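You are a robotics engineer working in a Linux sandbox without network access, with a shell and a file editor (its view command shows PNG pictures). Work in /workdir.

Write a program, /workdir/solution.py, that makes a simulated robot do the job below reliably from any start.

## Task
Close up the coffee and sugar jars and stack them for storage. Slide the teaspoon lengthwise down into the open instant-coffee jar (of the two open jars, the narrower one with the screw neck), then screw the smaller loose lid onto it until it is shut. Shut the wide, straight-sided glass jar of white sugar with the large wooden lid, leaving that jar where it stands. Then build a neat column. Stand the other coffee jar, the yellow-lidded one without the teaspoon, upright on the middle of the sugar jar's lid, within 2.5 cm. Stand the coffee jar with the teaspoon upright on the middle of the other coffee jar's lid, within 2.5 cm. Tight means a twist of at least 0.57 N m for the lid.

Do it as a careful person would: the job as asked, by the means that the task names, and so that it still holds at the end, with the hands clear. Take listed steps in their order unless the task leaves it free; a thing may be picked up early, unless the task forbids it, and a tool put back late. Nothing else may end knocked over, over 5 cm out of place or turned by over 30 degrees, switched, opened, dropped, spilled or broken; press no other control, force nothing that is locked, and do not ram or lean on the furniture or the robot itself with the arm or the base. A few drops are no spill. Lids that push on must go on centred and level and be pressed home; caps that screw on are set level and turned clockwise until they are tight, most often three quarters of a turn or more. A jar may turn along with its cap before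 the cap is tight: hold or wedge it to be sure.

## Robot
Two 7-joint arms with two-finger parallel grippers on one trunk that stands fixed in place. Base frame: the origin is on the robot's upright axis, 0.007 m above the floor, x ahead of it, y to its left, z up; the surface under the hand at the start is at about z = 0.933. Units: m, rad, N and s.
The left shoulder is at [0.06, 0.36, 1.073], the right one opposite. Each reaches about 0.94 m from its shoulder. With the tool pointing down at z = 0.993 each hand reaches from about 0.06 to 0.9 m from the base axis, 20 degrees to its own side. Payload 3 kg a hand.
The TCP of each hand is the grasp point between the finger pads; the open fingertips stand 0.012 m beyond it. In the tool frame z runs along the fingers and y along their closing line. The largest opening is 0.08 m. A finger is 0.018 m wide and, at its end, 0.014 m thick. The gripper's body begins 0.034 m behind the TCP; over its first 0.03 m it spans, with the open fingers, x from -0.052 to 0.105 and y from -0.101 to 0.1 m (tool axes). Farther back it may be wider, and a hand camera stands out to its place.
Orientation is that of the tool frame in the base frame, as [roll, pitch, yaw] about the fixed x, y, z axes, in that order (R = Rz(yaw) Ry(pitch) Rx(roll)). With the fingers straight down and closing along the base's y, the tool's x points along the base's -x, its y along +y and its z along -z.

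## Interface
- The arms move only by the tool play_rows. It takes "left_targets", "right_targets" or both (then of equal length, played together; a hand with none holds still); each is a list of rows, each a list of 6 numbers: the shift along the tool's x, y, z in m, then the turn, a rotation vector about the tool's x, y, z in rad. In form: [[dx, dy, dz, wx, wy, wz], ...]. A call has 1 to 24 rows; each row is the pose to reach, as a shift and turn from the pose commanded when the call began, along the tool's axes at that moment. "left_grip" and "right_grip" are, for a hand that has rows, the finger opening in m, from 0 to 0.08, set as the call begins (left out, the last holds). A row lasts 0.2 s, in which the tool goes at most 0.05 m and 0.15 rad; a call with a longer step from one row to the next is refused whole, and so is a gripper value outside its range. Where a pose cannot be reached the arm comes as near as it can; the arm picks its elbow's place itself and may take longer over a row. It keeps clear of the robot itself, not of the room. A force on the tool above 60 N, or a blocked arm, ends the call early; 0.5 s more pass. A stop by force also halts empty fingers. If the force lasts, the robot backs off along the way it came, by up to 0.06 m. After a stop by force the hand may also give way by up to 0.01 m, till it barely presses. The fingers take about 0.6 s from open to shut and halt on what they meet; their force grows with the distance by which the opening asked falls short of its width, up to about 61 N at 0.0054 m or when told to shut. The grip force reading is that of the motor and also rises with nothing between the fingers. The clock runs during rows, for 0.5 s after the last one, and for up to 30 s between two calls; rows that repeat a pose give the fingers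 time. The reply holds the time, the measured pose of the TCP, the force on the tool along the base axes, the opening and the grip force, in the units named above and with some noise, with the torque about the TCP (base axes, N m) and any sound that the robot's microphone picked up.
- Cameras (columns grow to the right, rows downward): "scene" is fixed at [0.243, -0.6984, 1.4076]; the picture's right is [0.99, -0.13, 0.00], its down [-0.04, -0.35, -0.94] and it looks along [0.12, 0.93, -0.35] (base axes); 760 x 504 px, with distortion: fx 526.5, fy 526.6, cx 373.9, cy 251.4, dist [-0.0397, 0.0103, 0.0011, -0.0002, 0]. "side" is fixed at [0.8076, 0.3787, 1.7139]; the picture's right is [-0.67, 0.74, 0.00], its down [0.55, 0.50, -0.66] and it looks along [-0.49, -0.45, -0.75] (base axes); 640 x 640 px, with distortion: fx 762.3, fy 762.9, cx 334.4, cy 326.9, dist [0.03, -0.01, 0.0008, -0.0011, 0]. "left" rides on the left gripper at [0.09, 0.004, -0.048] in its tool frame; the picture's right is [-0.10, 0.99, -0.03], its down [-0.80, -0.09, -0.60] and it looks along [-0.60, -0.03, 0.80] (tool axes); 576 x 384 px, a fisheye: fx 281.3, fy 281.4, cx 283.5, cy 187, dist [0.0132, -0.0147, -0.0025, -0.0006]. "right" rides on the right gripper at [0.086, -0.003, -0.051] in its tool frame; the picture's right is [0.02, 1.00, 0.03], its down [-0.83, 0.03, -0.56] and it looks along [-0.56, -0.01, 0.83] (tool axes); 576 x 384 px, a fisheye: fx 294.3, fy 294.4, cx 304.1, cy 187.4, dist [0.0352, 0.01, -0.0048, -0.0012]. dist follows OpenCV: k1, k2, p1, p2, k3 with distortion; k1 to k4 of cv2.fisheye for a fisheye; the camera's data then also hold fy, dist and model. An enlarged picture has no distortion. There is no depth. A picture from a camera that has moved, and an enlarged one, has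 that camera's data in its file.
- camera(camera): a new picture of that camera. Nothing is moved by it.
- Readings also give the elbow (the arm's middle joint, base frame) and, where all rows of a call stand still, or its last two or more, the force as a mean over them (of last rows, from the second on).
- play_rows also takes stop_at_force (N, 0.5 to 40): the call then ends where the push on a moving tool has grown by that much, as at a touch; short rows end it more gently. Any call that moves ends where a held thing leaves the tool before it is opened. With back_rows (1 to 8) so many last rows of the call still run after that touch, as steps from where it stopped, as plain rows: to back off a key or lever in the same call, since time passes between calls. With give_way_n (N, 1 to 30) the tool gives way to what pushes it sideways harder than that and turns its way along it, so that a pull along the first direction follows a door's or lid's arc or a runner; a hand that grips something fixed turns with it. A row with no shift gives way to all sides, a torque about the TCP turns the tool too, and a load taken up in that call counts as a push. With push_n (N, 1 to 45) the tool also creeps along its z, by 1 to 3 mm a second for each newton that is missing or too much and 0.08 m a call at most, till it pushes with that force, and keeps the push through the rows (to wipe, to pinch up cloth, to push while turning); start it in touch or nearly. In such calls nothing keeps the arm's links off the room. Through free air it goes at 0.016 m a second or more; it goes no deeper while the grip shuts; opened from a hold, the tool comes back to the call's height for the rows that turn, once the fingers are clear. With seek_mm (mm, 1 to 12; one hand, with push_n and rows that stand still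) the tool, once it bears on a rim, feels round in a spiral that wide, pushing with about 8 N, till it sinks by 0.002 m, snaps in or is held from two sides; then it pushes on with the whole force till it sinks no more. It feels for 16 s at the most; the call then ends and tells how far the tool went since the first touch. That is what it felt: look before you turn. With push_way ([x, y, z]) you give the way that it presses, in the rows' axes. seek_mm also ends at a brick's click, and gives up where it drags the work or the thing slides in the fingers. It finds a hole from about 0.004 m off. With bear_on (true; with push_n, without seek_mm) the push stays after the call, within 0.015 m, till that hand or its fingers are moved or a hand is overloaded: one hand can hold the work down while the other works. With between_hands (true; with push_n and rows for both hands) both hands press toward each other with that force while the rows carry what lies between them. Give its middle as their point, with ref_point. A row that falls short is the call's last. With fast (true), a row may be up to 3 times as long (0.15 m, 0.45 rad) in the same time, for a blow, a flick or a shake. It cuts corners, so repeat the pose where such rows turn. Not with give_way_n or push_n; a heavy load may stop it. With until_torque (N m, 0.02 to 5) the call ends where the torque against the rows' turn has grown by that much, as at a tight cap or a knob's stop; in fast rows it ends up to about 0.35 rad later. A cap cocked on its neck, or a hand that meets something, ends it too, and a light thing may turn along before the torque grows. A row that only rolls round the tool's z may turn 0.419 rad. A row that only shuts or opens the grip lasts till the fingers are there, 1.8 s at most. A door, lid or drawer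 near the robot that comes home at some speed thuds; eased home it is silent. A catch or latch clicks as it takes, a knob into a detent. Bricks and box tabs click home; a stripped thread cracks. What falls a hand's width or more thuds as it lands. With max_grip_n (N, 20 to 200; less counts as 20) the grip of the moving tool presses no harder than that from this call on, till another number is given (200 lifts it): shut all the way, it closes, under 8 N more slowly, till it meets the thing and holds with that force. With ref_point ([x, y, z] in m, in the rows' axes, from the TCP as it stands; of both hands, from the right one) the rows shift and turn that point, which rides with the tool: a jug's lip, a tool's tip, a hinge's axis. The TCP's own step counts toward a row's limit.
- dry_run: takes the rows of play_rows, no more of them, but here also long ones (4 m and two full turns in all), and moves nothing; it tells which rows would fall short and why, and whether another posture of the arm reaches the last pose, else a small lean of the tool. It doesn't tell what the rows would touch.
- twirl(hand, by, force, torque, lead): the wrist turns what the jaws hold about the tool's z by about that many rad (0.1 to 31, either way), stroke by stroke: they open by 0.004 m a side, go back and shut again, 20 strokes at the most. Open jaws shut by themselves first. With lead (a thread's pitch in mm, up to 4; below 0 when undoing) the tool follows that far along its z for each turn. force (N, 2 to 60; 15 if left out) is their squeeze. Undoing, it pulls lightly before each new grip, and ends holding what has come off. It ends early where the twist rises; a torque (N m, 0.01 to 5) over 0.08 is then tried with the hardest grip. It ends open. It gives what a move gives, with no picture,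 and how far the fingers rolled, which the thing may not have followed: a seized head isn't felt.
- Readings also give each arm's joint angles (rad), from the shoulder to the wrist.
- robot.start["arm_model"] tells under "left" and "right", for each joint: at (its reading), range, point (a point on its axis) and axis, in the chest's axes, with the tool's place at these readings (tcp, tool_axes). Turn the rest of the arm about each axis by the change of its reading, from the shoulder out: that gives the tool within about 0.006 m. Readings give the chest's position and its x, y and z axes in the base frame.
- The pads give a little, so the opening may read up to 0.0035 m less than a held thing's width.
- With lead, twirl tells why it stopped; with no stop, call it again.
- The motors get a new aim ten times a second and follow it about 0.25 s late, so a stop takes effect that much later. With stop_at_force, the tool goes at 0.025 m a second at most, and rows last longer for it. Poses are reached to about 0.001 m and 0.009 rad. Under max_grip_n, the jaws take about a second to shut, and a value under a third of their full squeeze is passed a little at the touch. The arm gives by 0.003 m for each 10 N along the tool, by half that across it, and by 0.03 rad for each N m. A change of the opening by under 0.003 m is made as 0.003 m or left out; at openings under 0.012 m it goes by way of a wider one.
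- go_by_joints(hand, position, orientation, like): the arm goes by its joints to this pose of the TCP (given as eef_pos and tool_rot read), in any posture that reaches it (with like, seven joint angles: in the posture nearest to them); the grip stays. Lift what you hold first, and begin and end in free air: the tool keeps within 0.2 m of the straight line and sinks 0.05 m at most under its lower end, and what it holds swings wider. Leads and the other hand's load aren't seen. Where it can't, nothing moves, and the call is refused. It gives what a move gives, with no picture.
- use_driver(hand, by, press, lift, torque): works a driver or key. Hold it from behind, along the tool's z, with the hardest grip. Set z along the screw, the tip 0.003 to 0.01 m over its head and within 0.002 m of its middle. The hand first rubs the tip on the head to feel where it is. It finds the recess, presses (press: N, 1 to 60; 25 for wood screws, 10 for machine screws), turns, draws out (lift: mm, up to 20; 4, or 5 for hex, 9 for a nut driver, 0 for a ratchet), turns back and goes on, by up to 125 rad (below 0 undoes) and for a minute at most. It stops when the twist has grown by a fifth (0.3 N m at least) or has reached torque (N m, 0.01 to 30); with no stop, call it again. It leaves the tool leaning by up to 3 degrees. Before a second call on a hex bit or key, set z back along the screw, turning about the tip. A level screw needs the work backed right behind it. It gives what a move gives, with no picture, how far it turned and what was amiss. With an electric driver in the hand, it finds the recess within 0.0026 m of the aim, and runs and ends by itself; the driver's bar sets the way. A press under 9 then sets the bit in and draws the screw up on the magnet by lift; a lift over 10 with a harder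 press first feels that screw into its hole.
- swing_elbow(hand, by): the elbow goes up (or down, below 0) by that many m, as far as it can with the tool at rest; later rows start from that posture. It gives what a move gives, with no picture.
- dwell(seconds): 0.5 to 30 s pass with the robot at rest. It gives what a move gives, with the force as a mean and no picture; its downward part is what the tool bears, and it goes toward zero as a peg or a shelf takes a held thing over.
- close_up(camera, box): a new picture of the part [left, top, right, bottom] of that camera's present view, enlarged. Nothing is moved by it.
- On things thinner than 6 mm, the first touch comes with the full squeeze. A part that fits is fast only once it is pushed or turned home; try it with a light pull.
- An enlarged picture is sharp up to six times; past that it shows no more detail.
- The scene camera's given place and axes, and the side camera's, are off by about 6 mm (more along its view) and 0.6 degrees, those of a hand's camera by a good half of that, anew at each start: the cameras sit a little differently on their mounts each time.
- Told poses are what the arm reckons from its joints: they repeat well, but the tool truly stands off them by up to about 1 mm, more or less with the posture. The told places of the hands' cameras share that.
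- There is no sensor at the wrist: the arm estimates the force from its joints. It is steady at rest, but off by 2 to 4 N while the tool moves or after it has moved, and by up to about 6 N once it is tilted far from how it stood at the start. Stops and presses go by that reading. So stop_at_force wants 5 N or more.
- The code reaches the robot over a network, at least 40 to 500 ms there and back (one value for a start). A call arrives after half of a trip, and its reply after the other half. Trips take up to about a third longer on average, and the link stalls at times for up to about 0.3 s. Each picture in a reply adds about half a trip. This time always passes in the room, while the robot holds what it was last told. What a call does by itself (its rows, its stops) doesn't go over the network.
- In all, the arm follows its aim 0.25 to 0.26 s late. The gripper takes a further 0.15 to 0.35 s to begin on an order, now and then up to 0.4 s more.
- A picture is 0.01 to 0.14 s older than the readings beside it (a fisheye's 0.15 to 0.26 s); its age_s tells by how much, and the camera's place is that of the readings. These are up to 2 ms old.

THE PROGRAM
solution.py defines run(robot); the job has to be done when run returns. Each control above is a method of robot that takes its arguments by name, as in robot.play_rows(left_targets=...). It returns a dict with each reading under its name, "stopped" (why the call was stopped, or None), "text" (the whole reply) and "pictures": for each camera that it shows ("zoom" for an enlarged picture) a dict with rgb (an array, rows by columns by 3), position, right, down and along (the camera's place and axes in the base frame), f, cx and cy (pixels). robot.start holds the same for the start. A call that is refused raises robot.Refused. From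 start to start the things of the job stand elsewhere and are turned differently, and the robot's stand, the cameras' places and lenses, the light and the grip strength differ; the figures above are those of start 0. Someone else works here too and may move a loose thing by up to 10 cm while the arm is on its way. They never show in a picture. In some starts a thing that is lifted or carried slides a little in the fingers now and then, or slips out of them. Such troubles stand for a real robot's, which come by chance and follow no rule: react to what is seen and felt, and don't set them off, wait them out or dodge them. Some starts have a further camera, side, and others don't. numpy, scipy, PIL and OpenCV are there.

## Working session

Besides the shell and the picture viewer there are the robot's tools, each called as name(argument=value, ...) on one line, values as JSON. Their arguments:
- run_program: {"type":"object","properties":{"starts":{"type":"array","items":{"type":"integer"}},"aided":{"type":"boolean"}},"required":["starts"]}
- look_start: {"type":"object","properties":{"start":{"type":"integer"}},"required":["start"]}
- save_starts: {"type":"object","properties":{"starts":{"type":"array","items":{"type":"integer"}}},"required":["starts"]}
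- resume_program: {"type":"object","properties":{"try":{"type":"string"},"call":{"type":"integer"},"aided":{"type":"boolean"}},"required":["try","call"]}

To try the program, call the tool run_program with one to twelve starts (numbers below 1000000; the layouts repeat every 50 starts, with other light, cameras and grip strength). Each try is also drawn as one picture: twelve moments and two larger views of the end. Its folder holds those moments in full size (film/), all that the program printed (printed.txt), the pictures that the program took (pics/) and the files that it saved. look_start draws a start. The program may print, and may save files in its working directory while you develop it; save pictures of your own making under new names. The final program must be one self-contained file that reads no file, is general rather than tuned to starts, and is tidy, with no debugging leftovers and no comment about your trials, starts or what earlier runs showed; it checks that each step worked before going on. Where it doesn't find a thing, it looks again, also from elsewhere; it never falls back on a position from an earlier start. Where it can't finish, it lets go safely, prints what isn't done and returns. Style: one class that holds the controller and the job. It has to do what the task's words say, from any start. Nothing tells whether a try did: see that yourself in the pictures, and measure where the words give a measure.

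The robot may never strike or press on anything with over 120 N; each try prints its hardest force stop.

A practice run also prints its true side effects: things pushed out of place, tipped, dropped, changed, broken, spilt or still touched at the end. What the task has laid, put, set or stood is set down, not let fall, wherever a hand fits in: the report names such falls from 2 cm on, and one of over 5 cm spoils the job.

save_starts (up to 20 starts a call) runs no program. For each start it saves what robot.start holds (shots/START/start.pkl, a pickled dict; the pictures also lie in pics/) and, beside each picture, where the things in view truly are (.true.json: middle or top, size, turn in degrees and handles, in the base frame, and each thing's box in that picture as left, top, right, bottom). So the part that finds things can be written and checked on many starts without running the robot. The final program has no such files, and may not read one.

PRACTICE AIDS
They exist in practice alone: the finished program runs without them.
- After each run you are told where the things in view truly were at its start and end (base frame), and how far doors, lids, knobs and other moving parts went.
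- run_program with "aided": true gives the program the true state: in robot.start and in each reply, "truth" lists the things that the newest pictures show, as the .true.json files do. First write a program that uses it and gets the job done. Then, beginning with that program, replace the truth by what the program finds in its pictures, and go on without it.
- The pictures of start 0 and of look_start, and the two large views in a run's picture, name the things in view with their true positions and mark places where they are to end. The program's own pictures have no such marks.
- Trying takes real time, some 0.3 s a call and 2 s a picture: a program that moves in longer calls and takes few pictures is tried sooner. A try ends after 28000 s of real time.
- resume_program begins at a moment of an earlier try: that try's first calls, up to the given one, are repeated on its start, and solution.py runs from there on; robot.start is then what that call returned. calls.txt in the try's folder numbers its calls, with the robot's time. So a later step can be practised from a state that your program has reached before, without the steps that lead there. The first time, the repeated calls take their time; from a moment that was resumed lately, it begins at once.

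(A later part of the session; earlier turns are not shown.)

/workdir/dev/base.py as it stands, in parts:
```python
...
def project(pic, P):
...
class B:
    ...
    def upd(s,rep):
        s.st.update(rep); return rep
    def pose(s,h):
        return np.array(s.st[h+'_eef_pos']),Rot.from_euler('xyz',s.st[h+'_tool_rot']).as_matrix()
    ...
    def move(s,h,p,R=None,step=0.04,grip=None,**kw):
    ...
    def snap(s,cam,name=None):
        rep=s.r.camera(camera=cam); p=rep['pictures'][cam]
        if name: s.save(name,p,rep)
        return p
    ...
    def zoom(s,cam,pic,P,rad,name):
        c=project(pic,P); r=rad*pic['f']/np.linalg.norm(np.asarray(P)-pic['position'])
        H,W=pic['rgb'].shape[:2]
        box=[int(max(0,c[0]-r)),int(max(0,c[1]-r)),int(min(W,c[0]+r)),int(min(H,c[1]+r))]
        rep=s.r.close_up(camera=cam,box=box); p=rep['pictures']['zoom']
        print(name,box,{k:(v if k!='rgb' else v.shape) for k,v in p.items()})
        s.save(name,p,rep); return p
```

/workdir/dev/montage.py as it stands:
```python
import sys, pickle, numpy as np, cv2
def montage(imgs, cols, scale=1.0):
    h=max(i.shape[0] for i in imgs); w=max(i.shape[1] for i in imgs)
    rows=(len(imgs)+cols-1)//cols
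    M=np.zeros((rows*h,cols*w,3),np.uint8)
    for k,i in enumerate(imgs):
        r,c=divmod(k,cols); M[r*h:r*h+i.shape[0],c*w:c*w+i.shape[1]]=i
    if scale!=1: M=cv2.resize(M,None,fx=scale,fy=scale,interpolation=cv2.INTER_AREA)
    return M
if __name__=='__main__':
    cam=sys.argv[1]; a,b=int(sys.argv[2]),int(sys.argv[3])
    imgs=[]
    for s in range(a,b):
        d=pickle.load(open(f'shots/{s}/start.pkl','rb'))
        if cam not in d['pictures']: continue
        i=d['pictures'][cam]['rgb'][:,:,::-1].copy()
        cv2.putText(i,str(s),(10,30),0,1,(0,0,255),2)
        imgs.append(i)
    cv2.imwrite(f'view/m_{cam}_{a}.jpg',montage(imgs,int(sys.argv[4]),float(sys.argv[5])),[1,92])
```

View /workdir/view/a.jpg

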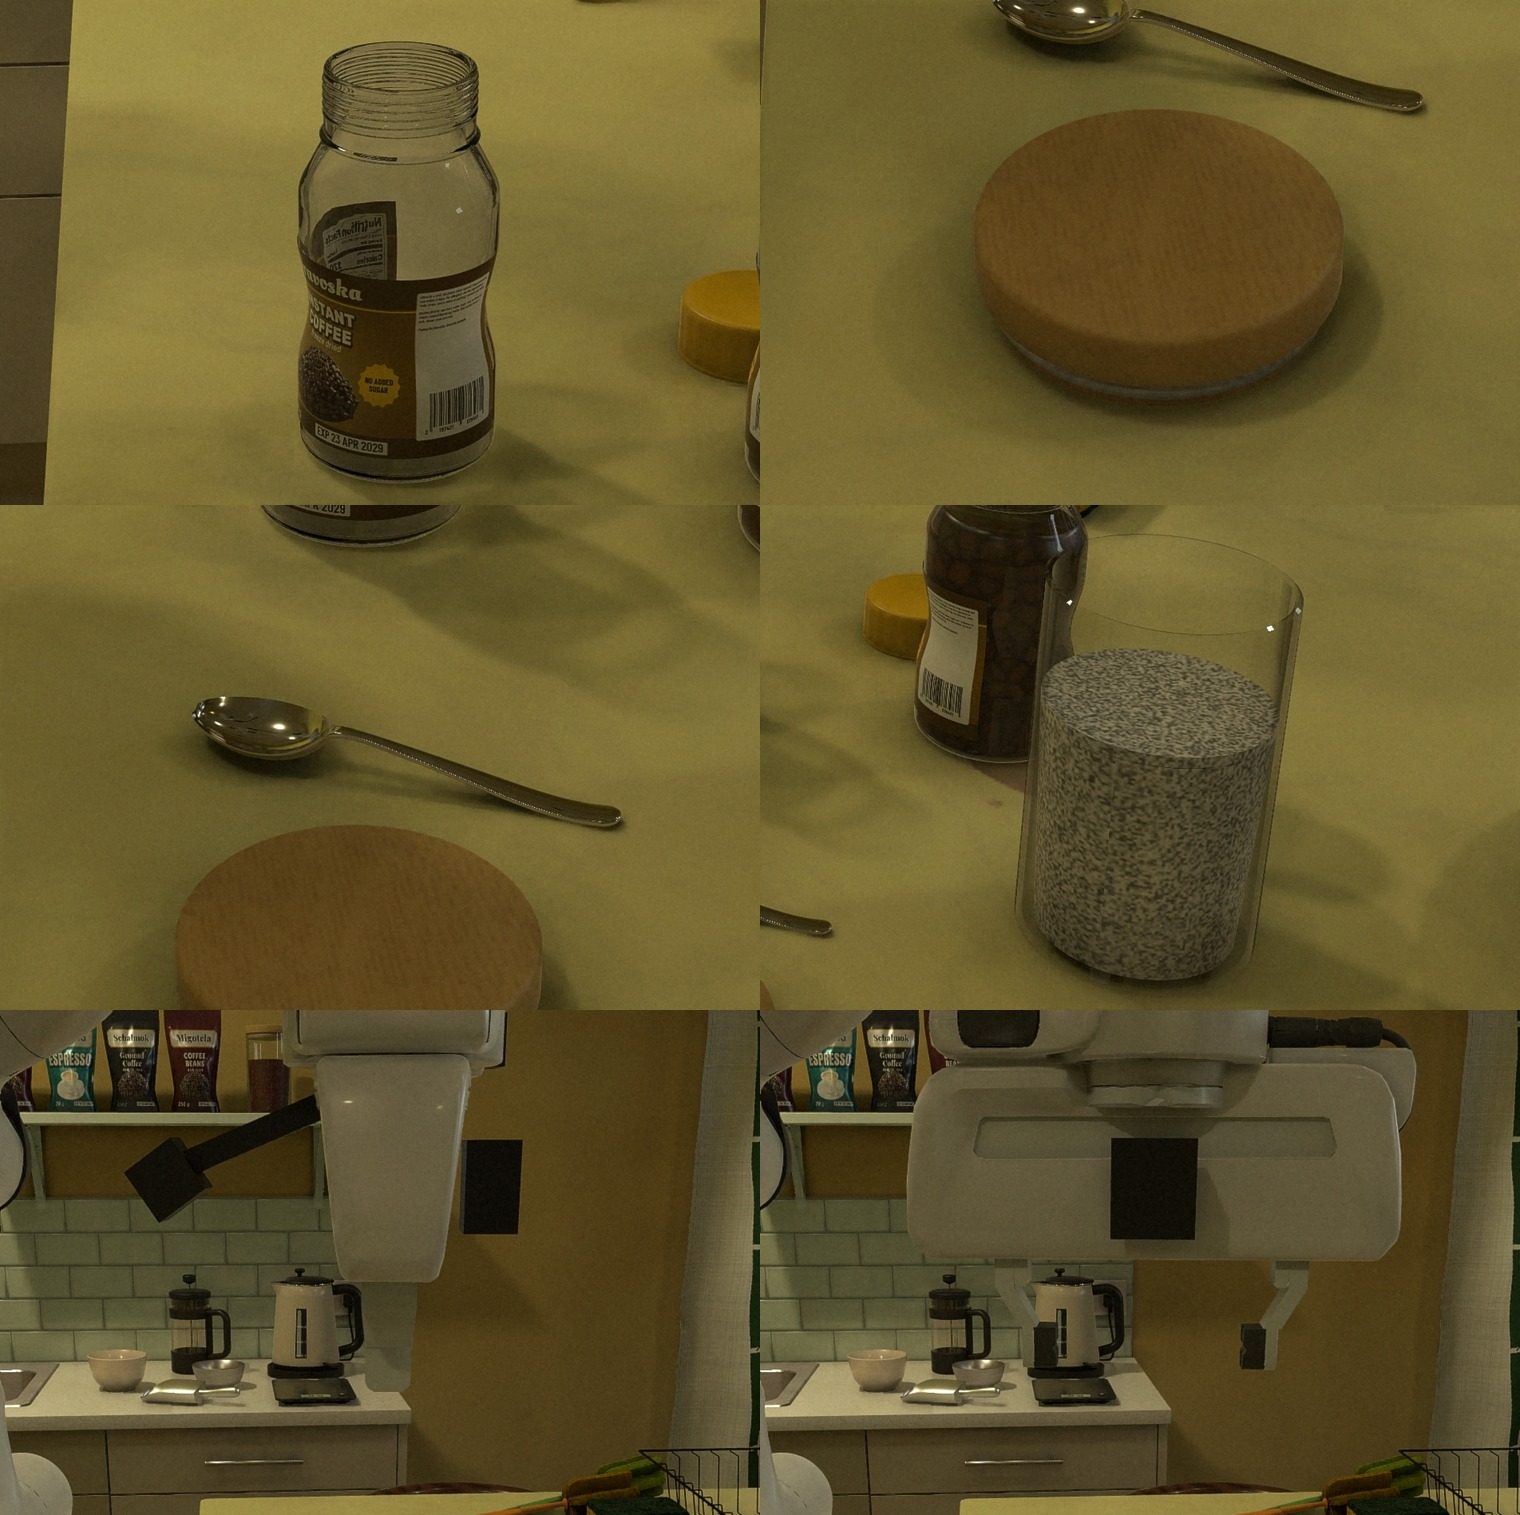

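```bash
cd /workdir && cat > dev/p2.py <<'EOF'
def show(b,h,rep,tag=''):
    s=b.st
    print(tag,'t',s['t'],s[h+'_eef_pos'],s[h+'_tool_rot'],'F',s[h+'_contact_force'],'T',s[h+'_torque'],'gap',s[h+'_finger_gap'],s[h+'_finger_force'],'q7',s[h+'_joint angles'][6],'STOP',rep['stopped'],{k:v for k,v in rep.items() if not k.startswith(('left','right','chest')) and k not in('text','t','stopped','pictures','truth')})
def tr(rep,names=('lid','coffee jar')):
    print('    ',[(t['name'],t['centre'],t['yaw'],t['tilt']) for t in rep['truth'] if 'centre' in t and t['name'] in names and t['centre'][1]>0.03])
def run(robot):
    b=B(robot); h='left'
    T=0.937
    lid=np.array([0.556,0.155]); jar=np.array([0.374,0.085])
    D=lambda yaw: Rot.from_euler('xyz',[np.pi,0,yaw]).as_matrix()
    b.move('right',[0.35,-0.4,1.35])
    rep=b.move(h,[*lid,T+0.1],D(np.pi)); show(b,h,rep)
    p=b.snap(h,'lid0'); b.zoom(h,p,[*lid,T+0.026],0.06,'lid1')
    rep=b.move(h,[*lid,T+0.019]); show(b,h,rep)
    rep=b.upd(robot.play_rows(left_targets=[[0]*6],left_grip=0.0)); show(b,h,rep,'grip'); tr(rep)
    rep=b.move(h,[*lid,T+0.24]); show(b,h,rep)
    rep=b.move(h,[*jar,T+0.24],D(np.pi+1.5)); show(b,h,rep)
    rep=b.move(h,[*jar,T+0.24],D(np.pi+2.8)); show(b,h,rep); print(rep['text'])
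    p=b.snap(h,'jar0'); b.zoom(h,p,[*jar,T+0.163],0.06,'jar1')
    rep=b.move(h,[*jar,T+0.195]); show(b,h,rep); tr(rep)
    rep=b.move(h,[*jar,T+0.15],step=0.004,stop_at_force=6); show(b,h,rep,'touch'); tr(rep); print(rep['text'][-400:])
    for i in range(12):
        rep=b.upd(robot.play_rows(left_targets=[[0,0,0,0,0,0.17*(k+1)] for k in range(3)],push_n=10,until_torque=0.9)); show(b,h,rep,'turn'); tr(rep)
        if rep['stopped']: break
    p=b.snap('scene'); b.zoom('scene',p,[*jar,T+0.163],0.08,'jar2')
EOF
cat dev/base.py dev/p2.py > solution.py; sed -i 's/^        print(name,box.*$//' solution.py dev/base.py
python3 - <<'EOF'
import sys; sys.path.insert(0,'/workdir/dev')
from base import *
def ortho(pic,origin,u,v,ur,vr,res):
    U,V=np.meshgrid(np.arange(*ur,res),np.arange(vr[1],vr[0],-res))
    P=np.asarray(origin)+U[...,None]*np.asarray(u)+V[...,None]*np.asarray(v)
    m=project(pic,P).astype(np.float32)
    im=cv2.remap(pic['rgb'][:,:,::-1],m[...,0],m[...,1],cv2.INTER_CUBIC)
    im=np.clip(im*1.7,0,255).astype(np.uint8)
    for a in np.arange(np.ceil(ur[0]*100),ur[1]*100):
        for b in np.arange(np.ceil(vr[0]*100),vr[1]*100):
            x=int(round((a/100-ur[0])/res)); y=int(round((vr[1]-b/100)/res))
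            cv2.circle(im,(x,y),2 if a%5==0 and b%5==0 else 1,(0,0,255) if a==0 or b==0 else (255,255,0),-1)
    return im
from montage import montage
ims=[]
for n,ax in(('hand1',0),('hand3',1)):
    d=pickle.load(open(f'/workdir/runs/003_start0/{n}.pkl','rb'))
    R=Rot.from_euler('xyz',d['st']['right_tool_rot']).as_matrix()
    ims.append(ortho(d['pic'],d['st']['right_eef_pos'],R[:,ax],-R[:,2],(-0.12,0.12),(-0.03,0.15),0.0003))
cv2.imwrite('/workdir/view/a.jpg',montage(ims,2),[1,92])
EOF
```

```text
(no output)
```

run_program(starts=[1], aided=true)

```text
start 1: the program ran to its end; ended at 35 s after 27 calls; force stops 0; side effects: coffee jar/cap is still touched; picture: runs/004_start1/film.png
truly, at the start (base frame, m): teaspoon middle [0.31, -0.087, 0.944], turned -22.0 degrees; coffee jar top [0.374, 0.085, 0.941], turned -93.0 degrees; coffee jar middle [0.374, 0.085, 1.018], turned -93.0 degrees; glass storage jar middle [0.546, -0.233, 1.019], turned -1.0 degrees; coffee jar middle [0.543, -0.032, 1.018], turned -102.0 degrees; lid middle [0.323, -0.188, 0.95], turned -93.0 degrees; lid middle [0.543, -0.032, 1.09], turned -102.0 degrees; lid middle [0.556, 0.155, 0.95], turned -95.0 degrees
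truly, at the end (base frame, m): teaspoon middle [0.31, -0.087, 0.944], turned -22.0 degrees; coffee jar top [0.376, 0.088, 0.941], turned -116.0 degrees; coffee jar middle [0.376, 0.088, 1.018], turned -116.0 degrees; glass storage jar middle [0.546, -0.233, 1.019], turned -1.0 degrees; coffee jar middle [0.543, -0.032, 1.018], turned -102.0 degrees; lid middle [0.323, -0.188, 0.95], turned -93.0 degrees; lid middle [0.543, -0.032, 1.09], turned -102.0 degrees; lid middle [0.376, 0.088, 1.092], turned 53.0 degrees; enamel mug middle [0.293, -0.524, 0.977], turned -100.0 degrees; spray bottle trigger middle [0.73, -0.533, 1.162], turned to -0.0 degrees (shut 0.0, open 20.0)
truly, parts that move: spray bottle trigger turns from 0 (shut) to 20 (open) degrees: -0 at the start, -0 to -0 on the way, -0 at the end
374, 0.085, 1.018], -93.0, 0), ('lid', [0.375, 0.089, 1.119], -43.0, 1)]
turn t 24.1 [0.3753, 0.088, 1.1187] [-3.138, -0.002, -2.752] F [0.7, 0.2, 8.8] T [-0.27, -0.12, 0.07] gap 0.065 43.5 q7 0.171 STOP None {'head pan, tilt': [-0.089, 0.688]}
     [('coffee jar', [0.374, 0.085, 1.018], -95.0, 0), ('lid', [0.375, 0.089, 1.113], -73.0, 0)]
turn t 25.4 [0.3755, 0.0881, 1.1186] [-3.135, -0.003, 3.025] F [-0.7, 0.1, 11.1] T [-0.42, -0.03, 0.08] gap 0.065 43.3 q7 -0.293 STOP None {'head pan, tilt': [-0.089, 0.688]}
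     [('coffee jar', [0.374, 0.087, 1.018], -101.0, 0), ('lid', [0.375, 0.089, 1.113], -102.0, 1)]
turn t 26.7 [0.3752, 0.0878, 1.1183] [-3.128, 0.0, 2.513] F [-0.2, -0.8, 10.2] T [-0.32, 0.21, 0.0] gap 0.065 43.3 q7 -0.756 STOP None {'head pan, tilt': [-0.089, 0.688]}
     [('coffee jar', [0.374, 0.088, 1.018], -107.0, 0), ('lid', [0.375, 0.089, 1.112], -131.0, 1)]
turn t 28.1 [0.3745, 0.0883, 1.1108] [-3.133, -0.003, 2.009] F [-0.9, 1.9, -0.6] T [-0.21, -0.05, 0.18] gap 0.065 42.9 q7 -1.204 STOP None {'head pan, tilt': [-0.089, 0.688]}
     [('coffee jar', [0.374, 0.089, 1.018], -108.0, 0), ('lid', [0.374, 0.09, 1.105], -160.0, 1)]
turn t 29.3 [0.3741, 0.0888, 1.0993] [-3.136, 0.0, 1.498] F [-0.5, 1.2, -2.1] T [-0.2, -0.13, 0.12] gap 0.065 42.8 q7 -1.658 STOP None {'head pan, tilt': [-0.089, 0.688]}
     [('coffee jar', [0.374, 0.09, 1.019], -108.0, 0), ('lid', [0.375, 0.09, 1.094], 171.0, 0)]
turn t 30.6 [0.3744, 0.0886, 1.0988] [3.141, 0.0, 0.984] F [-0.5, 2.7, 12.0] T [-0.12, 0.03, 0.03] gap 0.065 42.9 q7 -2.103 STOP None {'head pan, tilt': [-0.089, 0.688]}
     [('coffee jar', [0.375, 0.09, 1.018], -112.0, 0), ('lid', [0.375, 0.09, 1.093], 141.0, 0)]
turn t 31.9 [0.3751, 0.0884, 1.0986] [-3.141, 0.0, 0.473] F [-0.8, 1.3, 8.3] T [0.06, -0.03, -0.05] gap 0.065 43.2 q7 -2.536 STOP None {'head pan, tilt': [-0.089, 0.688]}
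     [('coffee jar', [0.376, 0.089, 1.018], -114.0, 0), ('lid', [0.376, 0.089, 1.093], 112.0, 0)]
turn t 33.2 [0.3752, 0.0881, 1.0983] [-3.14, 0.002, -0.037] F [-1.8, 2.5, 7.8] T [-0.04, -0.43, 0.03] gap 0.065 42.8 q7 -2.964 STOP None {'head pan, tilt': [-0.089, 0.688]}
     [('coffee jar', [0.376, 0.089, 1.018], -115.0, 0), ('lid', [0.376, 0.089, 1.092], 83.0, 0)]
turn t 34.5 [0.3753, 0.088, 1.0981] [-3.14, 0.004, -0.547] F [-1.9, 1.7, 8.9] T [-0.06, -0.18, 0.09] gap 0.065 42.8 q7 -3.395 STOP None {'head pan, tilt': [-0.089, 0.688]}
     [('coffee jar', [0.376, 0.088, 1.018], -116.0, 0), ('lid', [0.376, 0.088, 1.092], 53.0, 0)]
```

View /workdir/view/a.jpg

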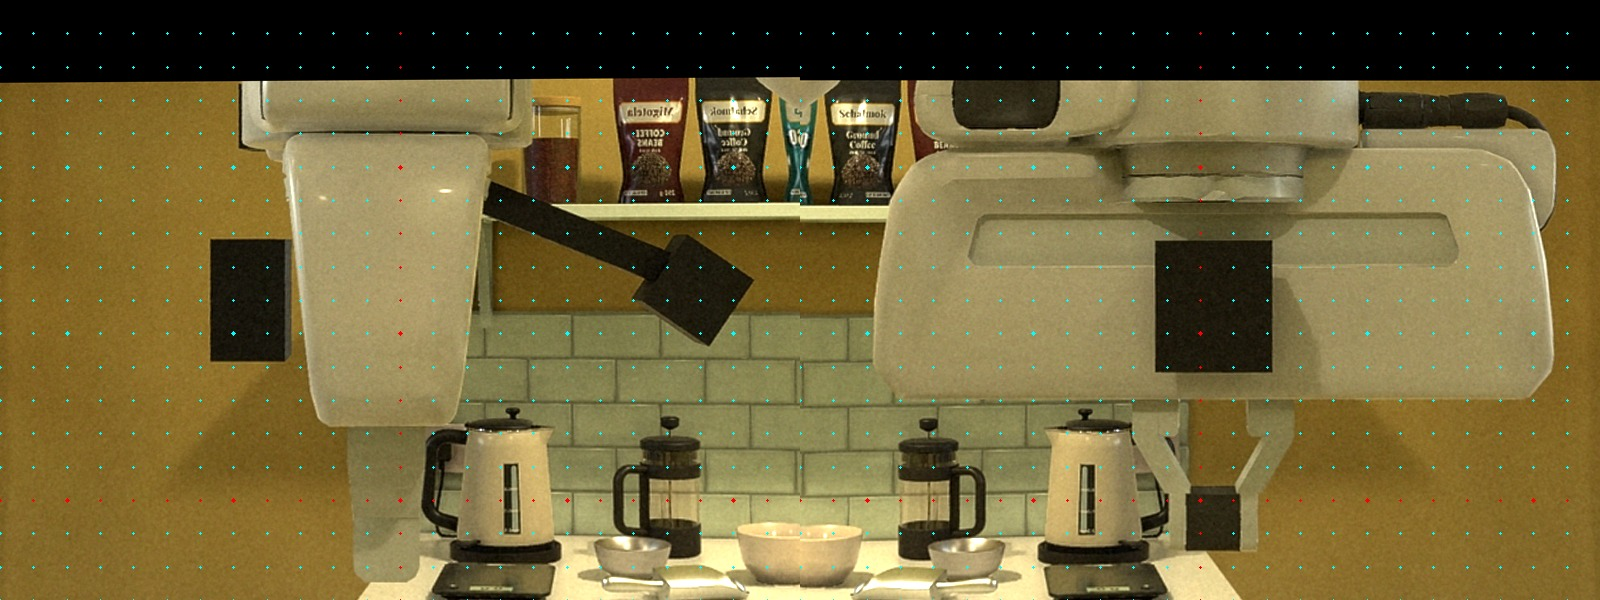

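```bash
cd /workdir && grep -v '^right\|^chest\|^left_' runs/004_start1/printed.txt | head -22 | cut -c1-260; python3 - <<'EOF'
import sys; sys.path.insert(0,'/workdir/dev')
from montage import *
ims=[pickle.load(open(f'/workdir/runs/004_start1/{n}.pkl','rb'))['pic'] for n in ['lid0','lid1','jar0','jar1']]
for p in ims[:2]: print({k:v for k,v in p.items() if k!='rgb'})
cv2.imwrite('/workdir/view/a.jpg',montage([p['rgb'][:,:,::-1] for p in ims],2),[1,92])
EOF
```

```text
 t 4.6 [0.5555, 0.1549, 1.0376] [-3.142, 0.0, 3.138] F [-1.3, 0.9, 0.8] T [-0.13, -0.21, 0.09] gap 0.0801 0.1 q7 0.389 STOP None {'head pan, tilt': [-0.089, 0.688]}
 t 6.5 [0.5566, 0.1541, 0.9554] [-3.142, 0.0, 3.138] F [-1.7, 0.5, 0.8] T [-0.09, -0.22, 0.05] gap 0.0801 0.1 q7 0.405 STOP None {'head pan, tilt': [-0.089, 0.688]}
grip t 8.4 [0.5567, 0.1541, 0.9555] [-3.142, 0.0, 3.138] F [-1.5, 0.6, 0.4] T [-0.11, -0.18, 0.04] gap 0.065 43.0 q7 0.405 STOP None {'head pan, tilt': [-0.089, 0.688]}
     [('coffee jar', [0.374, 0.085, 1.018], -93.0, 0), ('lid', [0.556, 0.155, 0.95], -95.0, 0)]
 t 10.3 [0.5552, 0.1559, 1.1771] [-3.142, 0.0, 3.138] F [-1.2, 0.6, -1.0] T [-0.18, -0.21, 0.07] gap 0.065 42.7 q7 0.38 STOP None {'head pan, tilt': [-0.089, 0.688]}
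 t 13.2 [0.3745, 0.0843, 1.1769] [3.138, 0.002, -1.639] F [-1.3, 0.9, -0.1] T [-0.1, -0.05, 0.09] gap 0.065 43.0 q7 2.056 STOP None {'head pan, tilt': [-0.089, 0.688]}
 t 15.7 [0.3749, 0.086, 1.1769] [3.135, -0.002, -0.693] F [-0.6, 1.1, -1.4] T [-0.22, -0.07, 0.09] gap 0.065 43.0 q7 2.068 STOP None {'head pan, tilt': [-0.089, 0.688]}
t: 15.7
left hand out of reach, approached as far as the arm can: row 8 (row 8: joint 2, 7 at its end (1 is at the shoulder); short by 0.001 m and 0.087 rad)
left joints allow a turn about the tool's z of: [6.283, 0.0]
head pan, tilt: [-0.089, 0.688]
 t 17.4 [0.3749, 0.0871, 1.1667] [3.136, -0.002, -0.693] F [0.0, 0.3, -0.4] T [-0.1, 0.01, 0.18] gap 0.065 43.3 q7 2.079 STOP None {'head pan, tilt': [-0.089, 0.688]}
     [('coffee jar', [0.374, 0.085, 1.018], -93.0, 0), ('lid', [0.375, 0.087, 1.161], 45.0, 0)]
touch t 18.9 [0.3745, 0.0887, 1.1561] [3.137, -0.002, -0.701] F [0.5, -0.1, -0.3] T [-0.08, 0.05, 0.11] gap 0.065 43.7 q7 2.077 STOP None {'head pan, tilt': [-0.089, 0.688]}
     [('coffee jar', [0.374, 0.085, 1.018], -93.0, 0), ('lid', [0.375, 0.089, 1.15], 45.0, 0)]
.6, 0.6, 0.9]
left joints allow a turn about the tool's z of: [6.283, 0.0]
head pan, tilt: [-0.089, 0.688]
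turn t 20.2 [0.3747, 0.0884, 1.1456] [3.136, -0.003, -1.218] F [-0.7, 0.7, 0.3] T [-0.09, -0.13, 0.2] gap 0.065 43.2 q7 1.599 STOP None {'head pan, tilt': [-0.089, 0.688]}
     [('coffee jar', [0.374, 0.085, 1.018], -93.0, 0), ('lid', [0.375, 0.088, 1.14], 15.0, 0)]
turn t 21.5 [0.3747, 0.0894, 1.1358] [3.134, -0.005, -1.728] F [-0.5, 0.1, -1.0] T [-0.1, -0.04, 0.06] gap 0.065 42.7 q7 1.121 STOP None {'head pan, tilt': [-0.089, 0.688]}
     [('coffee jar', [0.374, 0.085, 1.018], -93.0, 0), ('lid', [0.375, 0.089, 1.13], -14.0, 1)]
{'position': array([0.463 , 0.1608, 1.0896]), 'right': array([0.0929, 0.9945, 0.0476]), 'down': array([ 0.8626, -0.1042,  0.4951]), 'along': array([ 0.4973, -0.0049, -0.8676]), 'f': 299.2, 'cx': 285.6, 'cy': 193.2, 'fy': 299.3, 'dist': array([ 0.0319,  0.0003, -0.0031, -0.0005]), 'model': 'fisheye', 'age_s': 0.216}
{'position': array([0.4628, 0.1608, 1.0898]), 'right': array([0.0929, 0.9945, 0.0475]), 'down': array([ 0.8621, -0.1041,  0.4959]), 'along': array([ 0.4981, -0.0051, -0.8671]), 'f': 664.6, 'cx': 306.2, 'cy': 194.7, 'age_s': 0.227}
```

View /workdir/view/a.jpg

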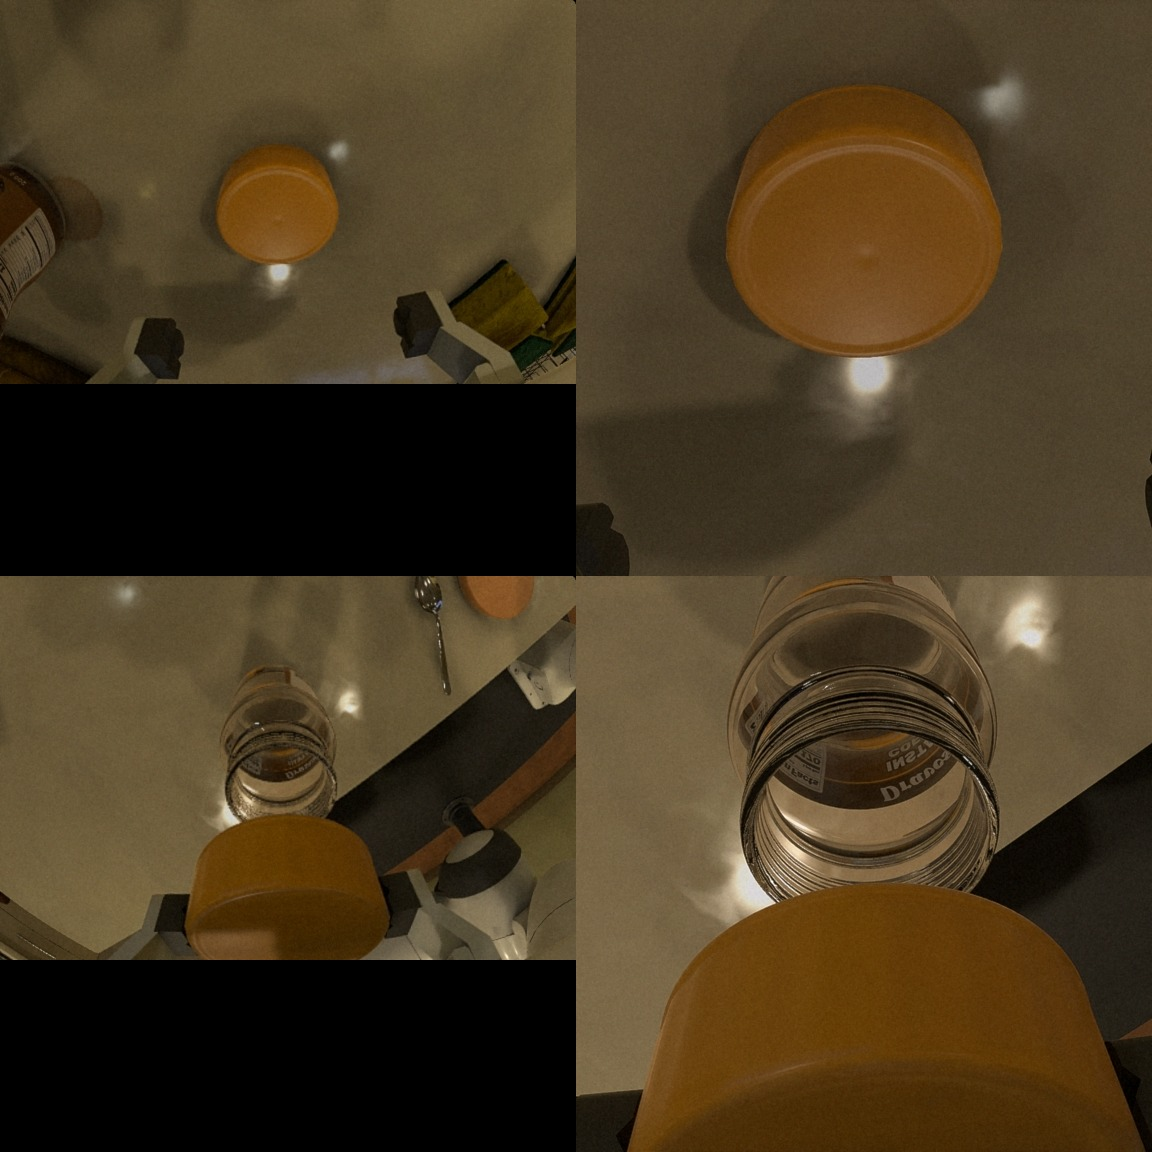

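```bash
cd /workdir && python3 - <<'EOF'
s=open('dev/p2.py').read()
head=s[:s.index('def run')].replace("if not k.startswith(('left','right','chest'))","if not k.startswith(('left_','right_','chest','head','left joints','right joints'))")
open('dev/show.py','w').write(head)
EOF
cat > dev/p3.py <<'EOF'
def run(robot):
    b=B(robot); h='left'
    T=0.937
    lid=np.array([0.556,0.155]); jar=np.array([0.374,0.085])
    D=lambda yaw: Rot.from_euler('xyz',[np.pi,0,yaw]).as_matrix()
    log=[]
    rng=np.random.default_rng(0)
    b.move('left',[0.4,0.4,1.35])
    for i in range(24):
        p=np.array([rng.uniform(0.3,0.6),rng.uniform(-0.4,0.05),rng.uniform(1.25,1.4)])
        R=Rot.from_rotvec(np.r_[rng.uniform(-0.5,0.5,2),0]).as_matrix()@D(np.pi+rng.uniform(-0.8,1.8))
        p0,R0=b.pose('right')
        n=min(24,int(max(np.linalg.norm(p-p0)/0.04,Rot.from_matrix(R0.T@R).magnitude()/0.14))+1)
        rows=b.rows('right',p,R,n); q0=b.st['right_joint angles']
        rep=b.upd(robot.play_rows(right_targets=rows))
        log.append((q0,rows,rep['right_joint angles'],p0,R0,*b.pose('right'),rep['text']))
    pickle.dump(log,open('log.pkl','wb'))
    rep=b.upd(robot.go_by_joints(hand='right',position=[0.35,-0.4,1.35],orientation=[np.pi,0,np.pi],like=robot.start['right_joint angles'])); show(b,'right',rep); print(rep['right_joint angles'])
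    b.move(h,[*lid,T+0.3],D(np.pi))
    rep=b.move(h,[*lid,T+0.1],D(np.pi)); show(b,h,rep)
    rep=b.move(h,[*lid,T+0.019]); show(b,h,rep)
    rep=b.upd(robot.play_rows(left_targets=[[0]*6],left_grip=0.0)); show(b,h,rep,'grip'); tr(rep)
    rep=b.move(h,[*lid,T+0.24]); show(b,h,rep)
    rep=b.move(h,[*jar,T+0.24],D(np.pi+0.9)); show(b,h,rep)
    rep=b.move(h,[*jar,T+0.195]); show(b,h,rep); tr(rep)
    rep=b.move(h,[*jar,T+0.15],step=0.004,stop_at_force=6); show(b,h,rep,'touch'); tr(rep)
    for j in range(3):
        for i in range(9):
            rep=b.upd(robot.play_rows(left_targets=[[0,0,0,0,0,0.17*(k+1)] for k in range(3)],push_n=10,until_torque=0.9)); show(b,h,rep,'turn'); tr(rep)
            if rep['stopped']: break
        rep=b.upd(robot.play_rows(left_targets=[[0]*6],left_grip=0.08)); show(b,h,rep,'open'); tr(rep)
        rep=b.upd(robot.play_rows(left_targets=[[0,0,0,0,0,-0.255*(k+1)] for k in range(2*(i+1))])); show(b,h,rep,'back')
        rep=b.upd(robot.play_rows(left_targets=[[0]*6],left_grip=0.0)); show(b,h,rep,'grip'); tr(rep)
        break
    for push in (10,10,10,20,20,30,30,40,40):
        rep=b.upd(robot.play_rows(left_targets=[[0]*6]*4+[[0,0,0,0,0,0.05*(k+1)] for k in range(10)],push_n=push,until_torque=1.2)); show(b,h,rep,f'turn{push}'); tr(rep)
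EOF
cat dev/base.py dev/show.py dev/p3.py > solution.py
```

```text
(no output)
```

run_program(starts=[1], aided=true)

```text
start 1: the program ran to its end; ended at 138 s after 55 calls; force stops 0; side effects: coffee jar/cap is still touched; picture: runs/005_start1/film.png
truly, at the start (base frame, m): teaspoon middle [0.31, -0.087, 0.944], turned -22.0 degrees; coffee jar top [0.374, 0.085, 0.941], turned -93.0 degrees; coffee jar middle [0.374, 0.085, 1.018], turned -93.0 degrees; glass storage jar middle [0.546, -0.233, 1.019], turned -1.0 degrees; coffee jar middle [0.543, -0.032, 1.018], turned -102.0 degrees; lid middle [0.323, -0.188, 0.95], turned -93.0 degrees; lid middle [0.543, -0.032, 1.09], turned -102.0 degrees; lid middle [0.556, 0.155, 0.95], turned -95.0 degrees
truly, at the end (base frame, m): teaspoon middle [0.31, -0.087, 0.944], turned -22.0 degrees; coffee jar top [0.377, 0.083, 0.941], turned 16.0 degrees; coffee jar middle [0.377, 0.083, 1.018], turned 16.0 degrees; glass storage jar middle [0.546, -0.233, 1.019], turned -1.0 degrees; coffee jar middle [0.543, -0.032, 1.018], turned -102.0 degrees; lid middle [0.323, -0.188, 0.95], turned -93.0 degrees; lid middle [0.543, -0.032, 1.09], turned -102.0 degrees; lid middle [0.377, 0.083, 1.09], turned 154.0 degrees; enamel mug middle [0.293, -0.524, 0.977], turned -100.0 degrees; spray bottle trigger middle [0.73, -0.533, 1.162], turned to -0.0 degrees (shut 0.0, open 20.0)
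truly, parts that move: spray bottle trigger turns from 0 (shut) to 20 (open) degrees: -0 at the start, -0 to -0 on the way, -0 at the end
53, 1.0917] [-3.14, -0.003, -2.236] F [-0.7, 0.6, 1.0] T [-0.15, -0.09, 0.08] gap 0.0798 0.1 q7 1.468 STOP None {}
grip t 106.0 [0.3744, 0.085, 1.0917] [3.141, -0.004, -2.241] F [-0.2, 0.4, 1.0] T [-0.14, -0.06, 0.1] gap 0.0641 43.3 q7 1.464 STOP None {}
     [('coffee jar', [0.375, 0.085, 1.019], -105.0, 0), ('lid', [0.375, 0.086, 1.091], 52.0, 0)]
turn10 t 109.5 [0.375, 0.0843, 1.0919] [3.14, -0.002, -2.734] F [-1.7, -2.1, 8.8] T [0.27, 0.08, 0.14] gap 0.0641 42.6 q7 1.004 STOP None {}
     [('coffee jar', [0.375, 0.085, 1.018], -132.0, 0), ('lid', [0.375, 0.085, 1.091], 24.0, 0)]
turn10 t 113.0 [0.3747, 0.0844, 1.0918] [3.142, 0.002, 3.04] F [-2.3, -0.3, 11.0] T [0.13, 0.06, 0.15] gap 0.0641 43.2 q7 0.525 STOP None {}
     [('coffee jar', [0.375, 0.085, 1.018], -159.0, 0), ('lid', [0.375, 0.085, 1.091], -6.0, 0)]
turn10 t 116.5 [0.375, 0.0842, 1.0917] [3.138, 0.005, 2.543] F [-0.4, -0.4, 10.5] T [0.06, -0.02, 0.12] gap 0.0641 42.7 q7 0.059 STOP None {}
     [('coffee jar', [0.375, 0.085, 1.018], 173.0, 0), ('lid', [0.375, 0.085, 1.091], -34.0, 0)]
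turn20 t 120.0 [0.3753, 0.0835, 1.0914] [3.138, 0.007, 2.046] F [-1.8, -0.2, 20.9] T [0.15, -0.17, 0.18] gap 0.0641 42.5 q7 -0.414 STOP None {}
     [('coffee jar', [0.375, 0.085, 1.018], 150.0, 0), ('lid', [0.375, 0.085, 1.09], -63.0, 0)]
turn20 t 123.5 [0.3757, 0.0836, 1.0913] [3.135, 0.009, 1.546] F [-1.3, 0.4, 19.9] T [0.09, 0.01, 0.24] gap 0.0641 42.4 q7 -0.89 STOP None {}
     [('coffee jar', [0.376, 0.085, 1.018], 126.0, 0), ('lid', [0.376, 0.085, 1.09], -91.0, 0)]
turn30 t 127.0 [0.3759, 0.0828, 1.091] [3.129, 0.009, 1.049] F [0.1, 0.5, 31.1] T [-0.19, -0.02, 0.29] gap 0.0641 42.6 q7 -1.363 STOP None {}
     [('coffee jar', [0.376, 0.084, 1.018], 101.0, 0), ('lid', [0.376, 0.084, 1.09], -120.0, 0)]
turn30 t 130.5 [0.3757, 0.0832, 1.0909] [3.126, 0.005, 0.551] F [-3.3, -1.4, 29.7] T [0.09, 0.23, 0.24] gap 0.0641 43.1 q7 -1.838 STOP None {}
     [('coffee jar', [0.376, 0.084, 1.018], 73.0, 0), ('lid', [0.376, 0.084, 1.09], -148.0, 0)]
turn40 t 134.0 [0.3767, 0.0821, 1.0906] [3.126, -0.005, 0.052] F [-0.4, -0.4, 38.5] T [0.09, 0.34, 0.24] gap 0.0641 42.5 q7 -2.309 STOP None {}
     [('coffee jar', [0.377, 0.083, 1.018], 45.0, 0), ('lid', [0.377, 0.083, 1.09], -177.0, 0)]
turn40 t 137.5 [0.3764, 0.0823, 1.0901] [3.129, -0.014, -0.45] F [-2.7, 0.5, 40.5] T [0.13, 0.01, 0.22] gap 0.0641 42.9 q7 -2.786 STOP None {}
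     [('coffee jar', [0.377, 0.083, 1.018], 16.0, 0), ('lid', [0.377, 0.083, 1.09], 154.0, 0)]
```

```bash
cd /workdir && cat runs/005_start1/printed.txt | cut -c1-220 | sed -n '1,2p;9,36p'
```

```text
 t 70.7 [0.3502, -0.3999, 1.3504] [-3.14, 0.0, 3.138] F [1.0, 0.5, -0.7] T [-0.13, 0.15, -0.06] gap 0.0801 0.1 q7 -0.122 STOP None {}
[-0.113, -0.696, -0.012, 1.976, -0.009, 1.861, -0.122]
 t 83.3 [0.3739, 0.0857, 1.1318] [-3.141, -0.002, -2.246] F [-0.8, -0.6, 0.9] T [-0.07, -0.16, 0.19] gap 0.065 42.8 q7 1.48 STOP None {}
     [('coffee jar', [0.374, 0.085, 1.018], -93.0, 0), ('lid', [0.374, 0.086, 1.126], -44.0, 0)]
touch t 86.3 [0.374, 0.0845, 1.0994] [-3.141, 0.0, -2.246] F [0.1, -0.6, -0.4] T [0.02, -0.09, 0.09] gap 0.0647 43.1 q7 1.482 STOP stopped in row 11 (left hand): the force on the tool changed by as much as was asked; the
     [('coffee jar', [0.374, 0.085, 1.018], -93.0, 0), ('lid', [0.374, 0.085, 1.093], -44.0, 0)]
turn t 87.6 [0.3745, 0.0844, 1.099] [-3.14, 0.0, -2.754] F [-2.8, -1.2, 9.4] T [-0.04, -0.04, 0.08] gap 0.0647 42.5 q7 1.004 STOP None {}
     [('coffee jar', [0.374, 0.085, 1.018], -93.0, 0), ('lid', [0.374, 0.085, 1.093], -73.0, 0)]
turn t 88.9 [0.3747, 0.0844, 1.0988] [-3.138, 0.003, 3.021] F [-0.5, -0.2, 7.4] T [0.04, -0.22, 0.18] gap 0.0647 43.0 q7 0.524 STOP None {}
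     [('coffee jar', [0.374, 0.085, 1.018], -94.0, 0), ('lid', [0.374, 0.085, 1.093], -103.0, 0)]
turn t 90.2 [0.3749, 0.0841, 1.0985] [-3.138, 0.005, 2.515] F [-1.1, -0.7, 9.6] T [0.08, 0.12, 0.03] gap 0.0647 42.7 q7 0.044 STOP None {}
     [('coffee jar', [0.375, 0.085, 1.018], -94.0, 0), ('lid', [0.375, 0.085, 1.092], -132.0, 0)]
turn t 91.5 [0.3747, 0.0838, 1.098] [-3.138, 0.005, 2.0] F [-2.5, -0.8, 10.2] T [0.09, 0.01, 0.12] gap 0.0647 42.7 q7 -0.445 STOP None {}
     [('coffee jar', [0.375, 0.085, 1.018], -94.0, 0), ('lid', [0.375, 0.085, 1.092], -161.0, 0)]
turn t 92.8 [0.3749, 0.084, 1.0977] [-3.138, 0.005, 1.492] F [-1.3, 0.9, 9.3] T [-0.13, 0.07, 0.15] gap 0.0647 42.9 q7 -0.927 STOP None {}
     [('coffee jar', [0.375, 0.086, 1.018], -94.0, 0), ('lid', [0.375, 0.086, 1.092], 170.0, 0)]
turn t 94.1 [0.3743, 0.0843, 1.0975] [3.14, 0.003, 0.985] F [0.3, 0.1, 11.3] T [0.24, 0.5, 0.04] gap 0.0647 43.0 q7 -1.407 STOP None {}
     [('coffee jar', [0.375, 0.086, 1.018], -95.0, 0), ('lid', [0.375, 0.086, 1.092], 140.0, 0)]
turn t 95.4 [0.3748, 0.0841, 1.0973] [-3.142, 0.004, 0.47] F [0.4, -1.1, 11.3] T [0.18, 0.1, 0.17] gap 0.0647 42.6 q7 -1.895 STOP None {}
     [('coffee jar', [0.376, 0.085, 1.018], -96.0, 0), ('lid', [0.376, 0.085, 1.091], 111.0, 0)]
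turn t 96.7 [0.3747, 0.0846, 1.097] [3.14, 0.002, -0.04] F [-0.6, 0.2, 10.1] T [0.22, -0.08, 0.12] gap 0.0647 42.3 q7 -2.374 STOP None {}
     [('coffee jar', [0.376, 0.085, 1.019], -96.0, 0), ('lid', [0.376, 0.085, 1.091], 82.0, 0)]
turn t 98.1 [0.3748, 0.0845, 1.0966] [-3.14, 0.0, -0.548] F [-2.7, 0.1, 11.3] T [0.19, -0.15, 0.08] gap 0.0647 42.0 q7 -2.852 STOP None {}
     [('coffee jar', [0.376, 0.085, 1.018], -104.0, 0), ('lid', [0.376, 0.085, 1.091], 52.0, 0)]
open t 99.8 [0.375, 0.0842, 1.0966] [-3.138, 0.0, -0.551] F [-0.4, -0.4, 0.1] T [-0.03, -0.15, 0.04] gap 0.0798 0.1 q7 -2.854 STOP None {}
     [('coffee jar', [0.376, 0.084, 1.018], -105.0, 0), ('lid', [0.376, 0.084, 1.091], 52.0, 0)]
back t 104.1 [0.3743, 0.0853, 1.0917] [-3.14, -0.003, -2.236] F [-0.7, 0.6, 1.0] T [-0.15, -0.09, 0.08] gap 0.0798 0.1 q7 1.468 STOP None {}
grip t 106.0 [0.3744, 0.085, 1.0917] [3.141, -0.004, -2.241] F [-0.2, 0.4, 1.0] T [-0.14, -0.06, 0.1] gap 0.0641 43.3 q7 1.464 STOP None {}
     [('coffee jar', [0.375, 0.085, 1.019], -105.0, 0), ('lid', [0.375, 0.086, 1.091], 52.0, 0)]
turn10 t 109.5 [0.375, 0.0843, 1.0919] [3.14, -0.002, -2.734] F [-1.7, -2.1, 8.8] T [0.27, 0.08, 0.14] gap 0.0641 42.6 q7 1.004 STOP None {}
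```

```bash
cd /workdir && cat > dev/kin.py <<'EOF'
import numpy as np
from scipy.spatial.transform import Rotation as Rot
class Arm:
    def __init__(s,m,chest):
        s.at=np.array(m['at']); s.lim=np.array(m['range']); s.pt=np.array(m['point'])+chest; s.ax=np.array(m['axis']); s.ax/=np.linalg.norm(s.ax,axis=1)[:,None]
        s.tcp=np.array(m['tcp'])+chest; s.R=Rot.from_matrix(np.array(m['tool_axes']).T).as_matrix()
    def fk(s,q):
        R=np.eye(3); t=np.zeros(3); P=[];A=[]
        for i in range(7):
            P.append(R@s.pt[i]+t); A.append(R@s.ax[i])
            Ri=Rot.from_rotvec(s.ax[i]*(q[i]-s.at[i])).as_matrix()
            t=t+R@(s.pt[i]-Ri@s.pt[i]); R=R@Ri
        p=R@s.tcp+t; P=np.array(P);A=np.array(A)
        J=np.r_[np.cross(A,p-P).T,A.T]
        return p,R@s.R,J,P
EOF
python3 - <<'EOF'
import sys,pickle; sys.path.insert(0,'/workdir/dev')
from kin import *
np.set_printoptions(precision=2,suppress=True,linewidth=200)
d=pickle.load(open('/workdir/shots/1/start.pkl','rb'))
A=Arm(d['arm_model']['right'],np.array(d['chest position']))
log=pickle.load(open('/workdir/runs/005_start1/log.pkl','rb'))
print(A.at)
for q0,rows,q1,p0,R0,p1,R1,text in log:
    q=np.array(q0)
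    for r in rows:
        r=np.array(r); pt=p0+R0@r[:3]; Rt=R0@Rot.from_rotvec(r[3:]).as_matrix()
        for it in range(4):
            p,R,J,_=A.fk(q); e=np.r_[pt-p,Rot.from_matrix(Rt@R.T).as_rotvec()]
            q=q+np.linalg.pinv(J)@e
    p,R,J,P=A.fk(np.array(q1)); n=np.linalg.svd(J)[2][-1]; n*=np.sign(n[0])
    print(len(rows),np.array(q1),'err',round(1000*np.linalg.norm(p-p1),1),'null diff %.2f'%((q1-q)@n),'to start %.2f'%((A.at-q1)@n),'to mid %.2f'%((A.lim.mean(1)-q1)@n), 'SHORT' if 'short' in text else '')
EOF
```

```text
[ 0.14 -0.31  0.16  1.5   0.05  1.95  0.31]
12 [ 0.26 -0.08  0.1   1.68 -0.35  2.   -1.29] err 0.6 null diff -0.01 to start -0.08 to mid -0.12 
17 [ 0.32 -0.05  0.05  1.52  0.53  1.79  1.26] err 1.2 null diff -0.01 to start -0.22 to mid -0.22 
11 [ 0.1   0.25  0.01  0.96 -0.38  2.3  -0.7 ] err 0.5 null diff -0.02 to start -0.11 to mid 0.09 
7 [ 0.29 -0.39  0.22  1.97 -0.18  1.87 -0.42] err 0.2 null diff 0.00 to start 0.06 to mid -0.20 
7 [ 0.2  -0.16 -0.14  1.44  0.52  1.97 -0.65] err 1.0 null diff -0.01 to start -0.11 to mid -0.17 
7 [ 0.12 -0.3   0.06  1.9   0.24  1.52  0.17] err 0.9 null diff -0.00 to start -0.02 to mid -0.15 
7 [ 0.51  0.36  0.46  0.7  -0.23  2.26  0.78] err 1.0 null diff 0.03 to start 0.33 to mid 0.54 
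8 [ 0.31 -0.58 -0.13  2.15  0.27  1.24 -0.68] err 1.1 null diff 0.25 to start 0.02 to mid -0.26 
13 [0.17 0.08 0.73 1.17 0.1  2.35 1.61] err 0.9 null diff 0.03 to start 0.49 to mid 0.57 
9 [-0.02 -0.79 -0.04  2.23  0.29  1.45  0.6 ] err 0.6 null diff 0.04 to start -0.08 to mid -0.42 
12 [ 0.36 -0.74 -0.17  2.29 -0.09  1.37 -0.72] err 0.4 null diff -0.01 to start 0.01 to mid -0.45 
9 [ 0.68  0.14  0.33  1.25 -0.17  2.15 -0.66] err 0.5 null diff -0.01 to start -0.27 to mid -0.16 
3 [ 0.55  0.14  0.28  1.21  0.    1.93 -0.95] err 0.3 null diff -0.01 to start -0.25 to mid -0.16 
7 [ 0.27  0.17  0.04  1.07  0.    1.94 -0.93] err 1.0 null diff -0.01 to start -0.26 to mid -0.15 
6 [ 0.39 -0.58  0.17  2.09  0.28  1.06 -0.6 ] err 0.8 null diff 0.04 to start 0.13 to mid -0.12 
7 [ 0.42  0.58  0.07  0.82  0.55  1.96 -1.04] err 0.6 null diff -0.04 to start -0.61 to mid -0.49 
14 [ 0.53 -0.3   0.26  1.66  0.29  1.53  1.01] err 0.7 null diff -0.05 to start -0.33 to mid -0.45 
14 [ 0.51  0.18  0.18  1.29 -0.04  1.61 -0.94] err 1.0 null diff -0.03 to start -0.30 to mid -0.19 
18 [ 0.58 -0.1   0.32  1.44 -0.12  2.3   1.59] err 0.2 null diff -0.04 to start -0.33 to mid -0.40 
7 [ 0.51  0.47  0.18  0.52 -0.44  2.63  1.01] err 0.7 null diff 0.11 to start 0.46 to mid 0.74 SHORT
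7 [ 0.3  -0.58  0.09  1.85  0.02  1.62  0.54] err 0.8 null diff 0.46 to start -0.23 to mid -0.57 
7 [ 0.32 -0.06 -0.11  1.61 -0.2   1.71 -0.45] err 0.9 null diff -0.03 to start -0.30 to mid -0.33 
4 [ 0.4   0.22 -0.01  1.16  0.04  2.09 -0.42] err 0.8 null diff -0.02 to start -0.37 to mid -0.22 
9 [ 0.27  0.41 -0.19  0.78  0.27  2.29  0.65] err 0.5 null diff -0.02 to start -0.42 to mid -0.22 
```

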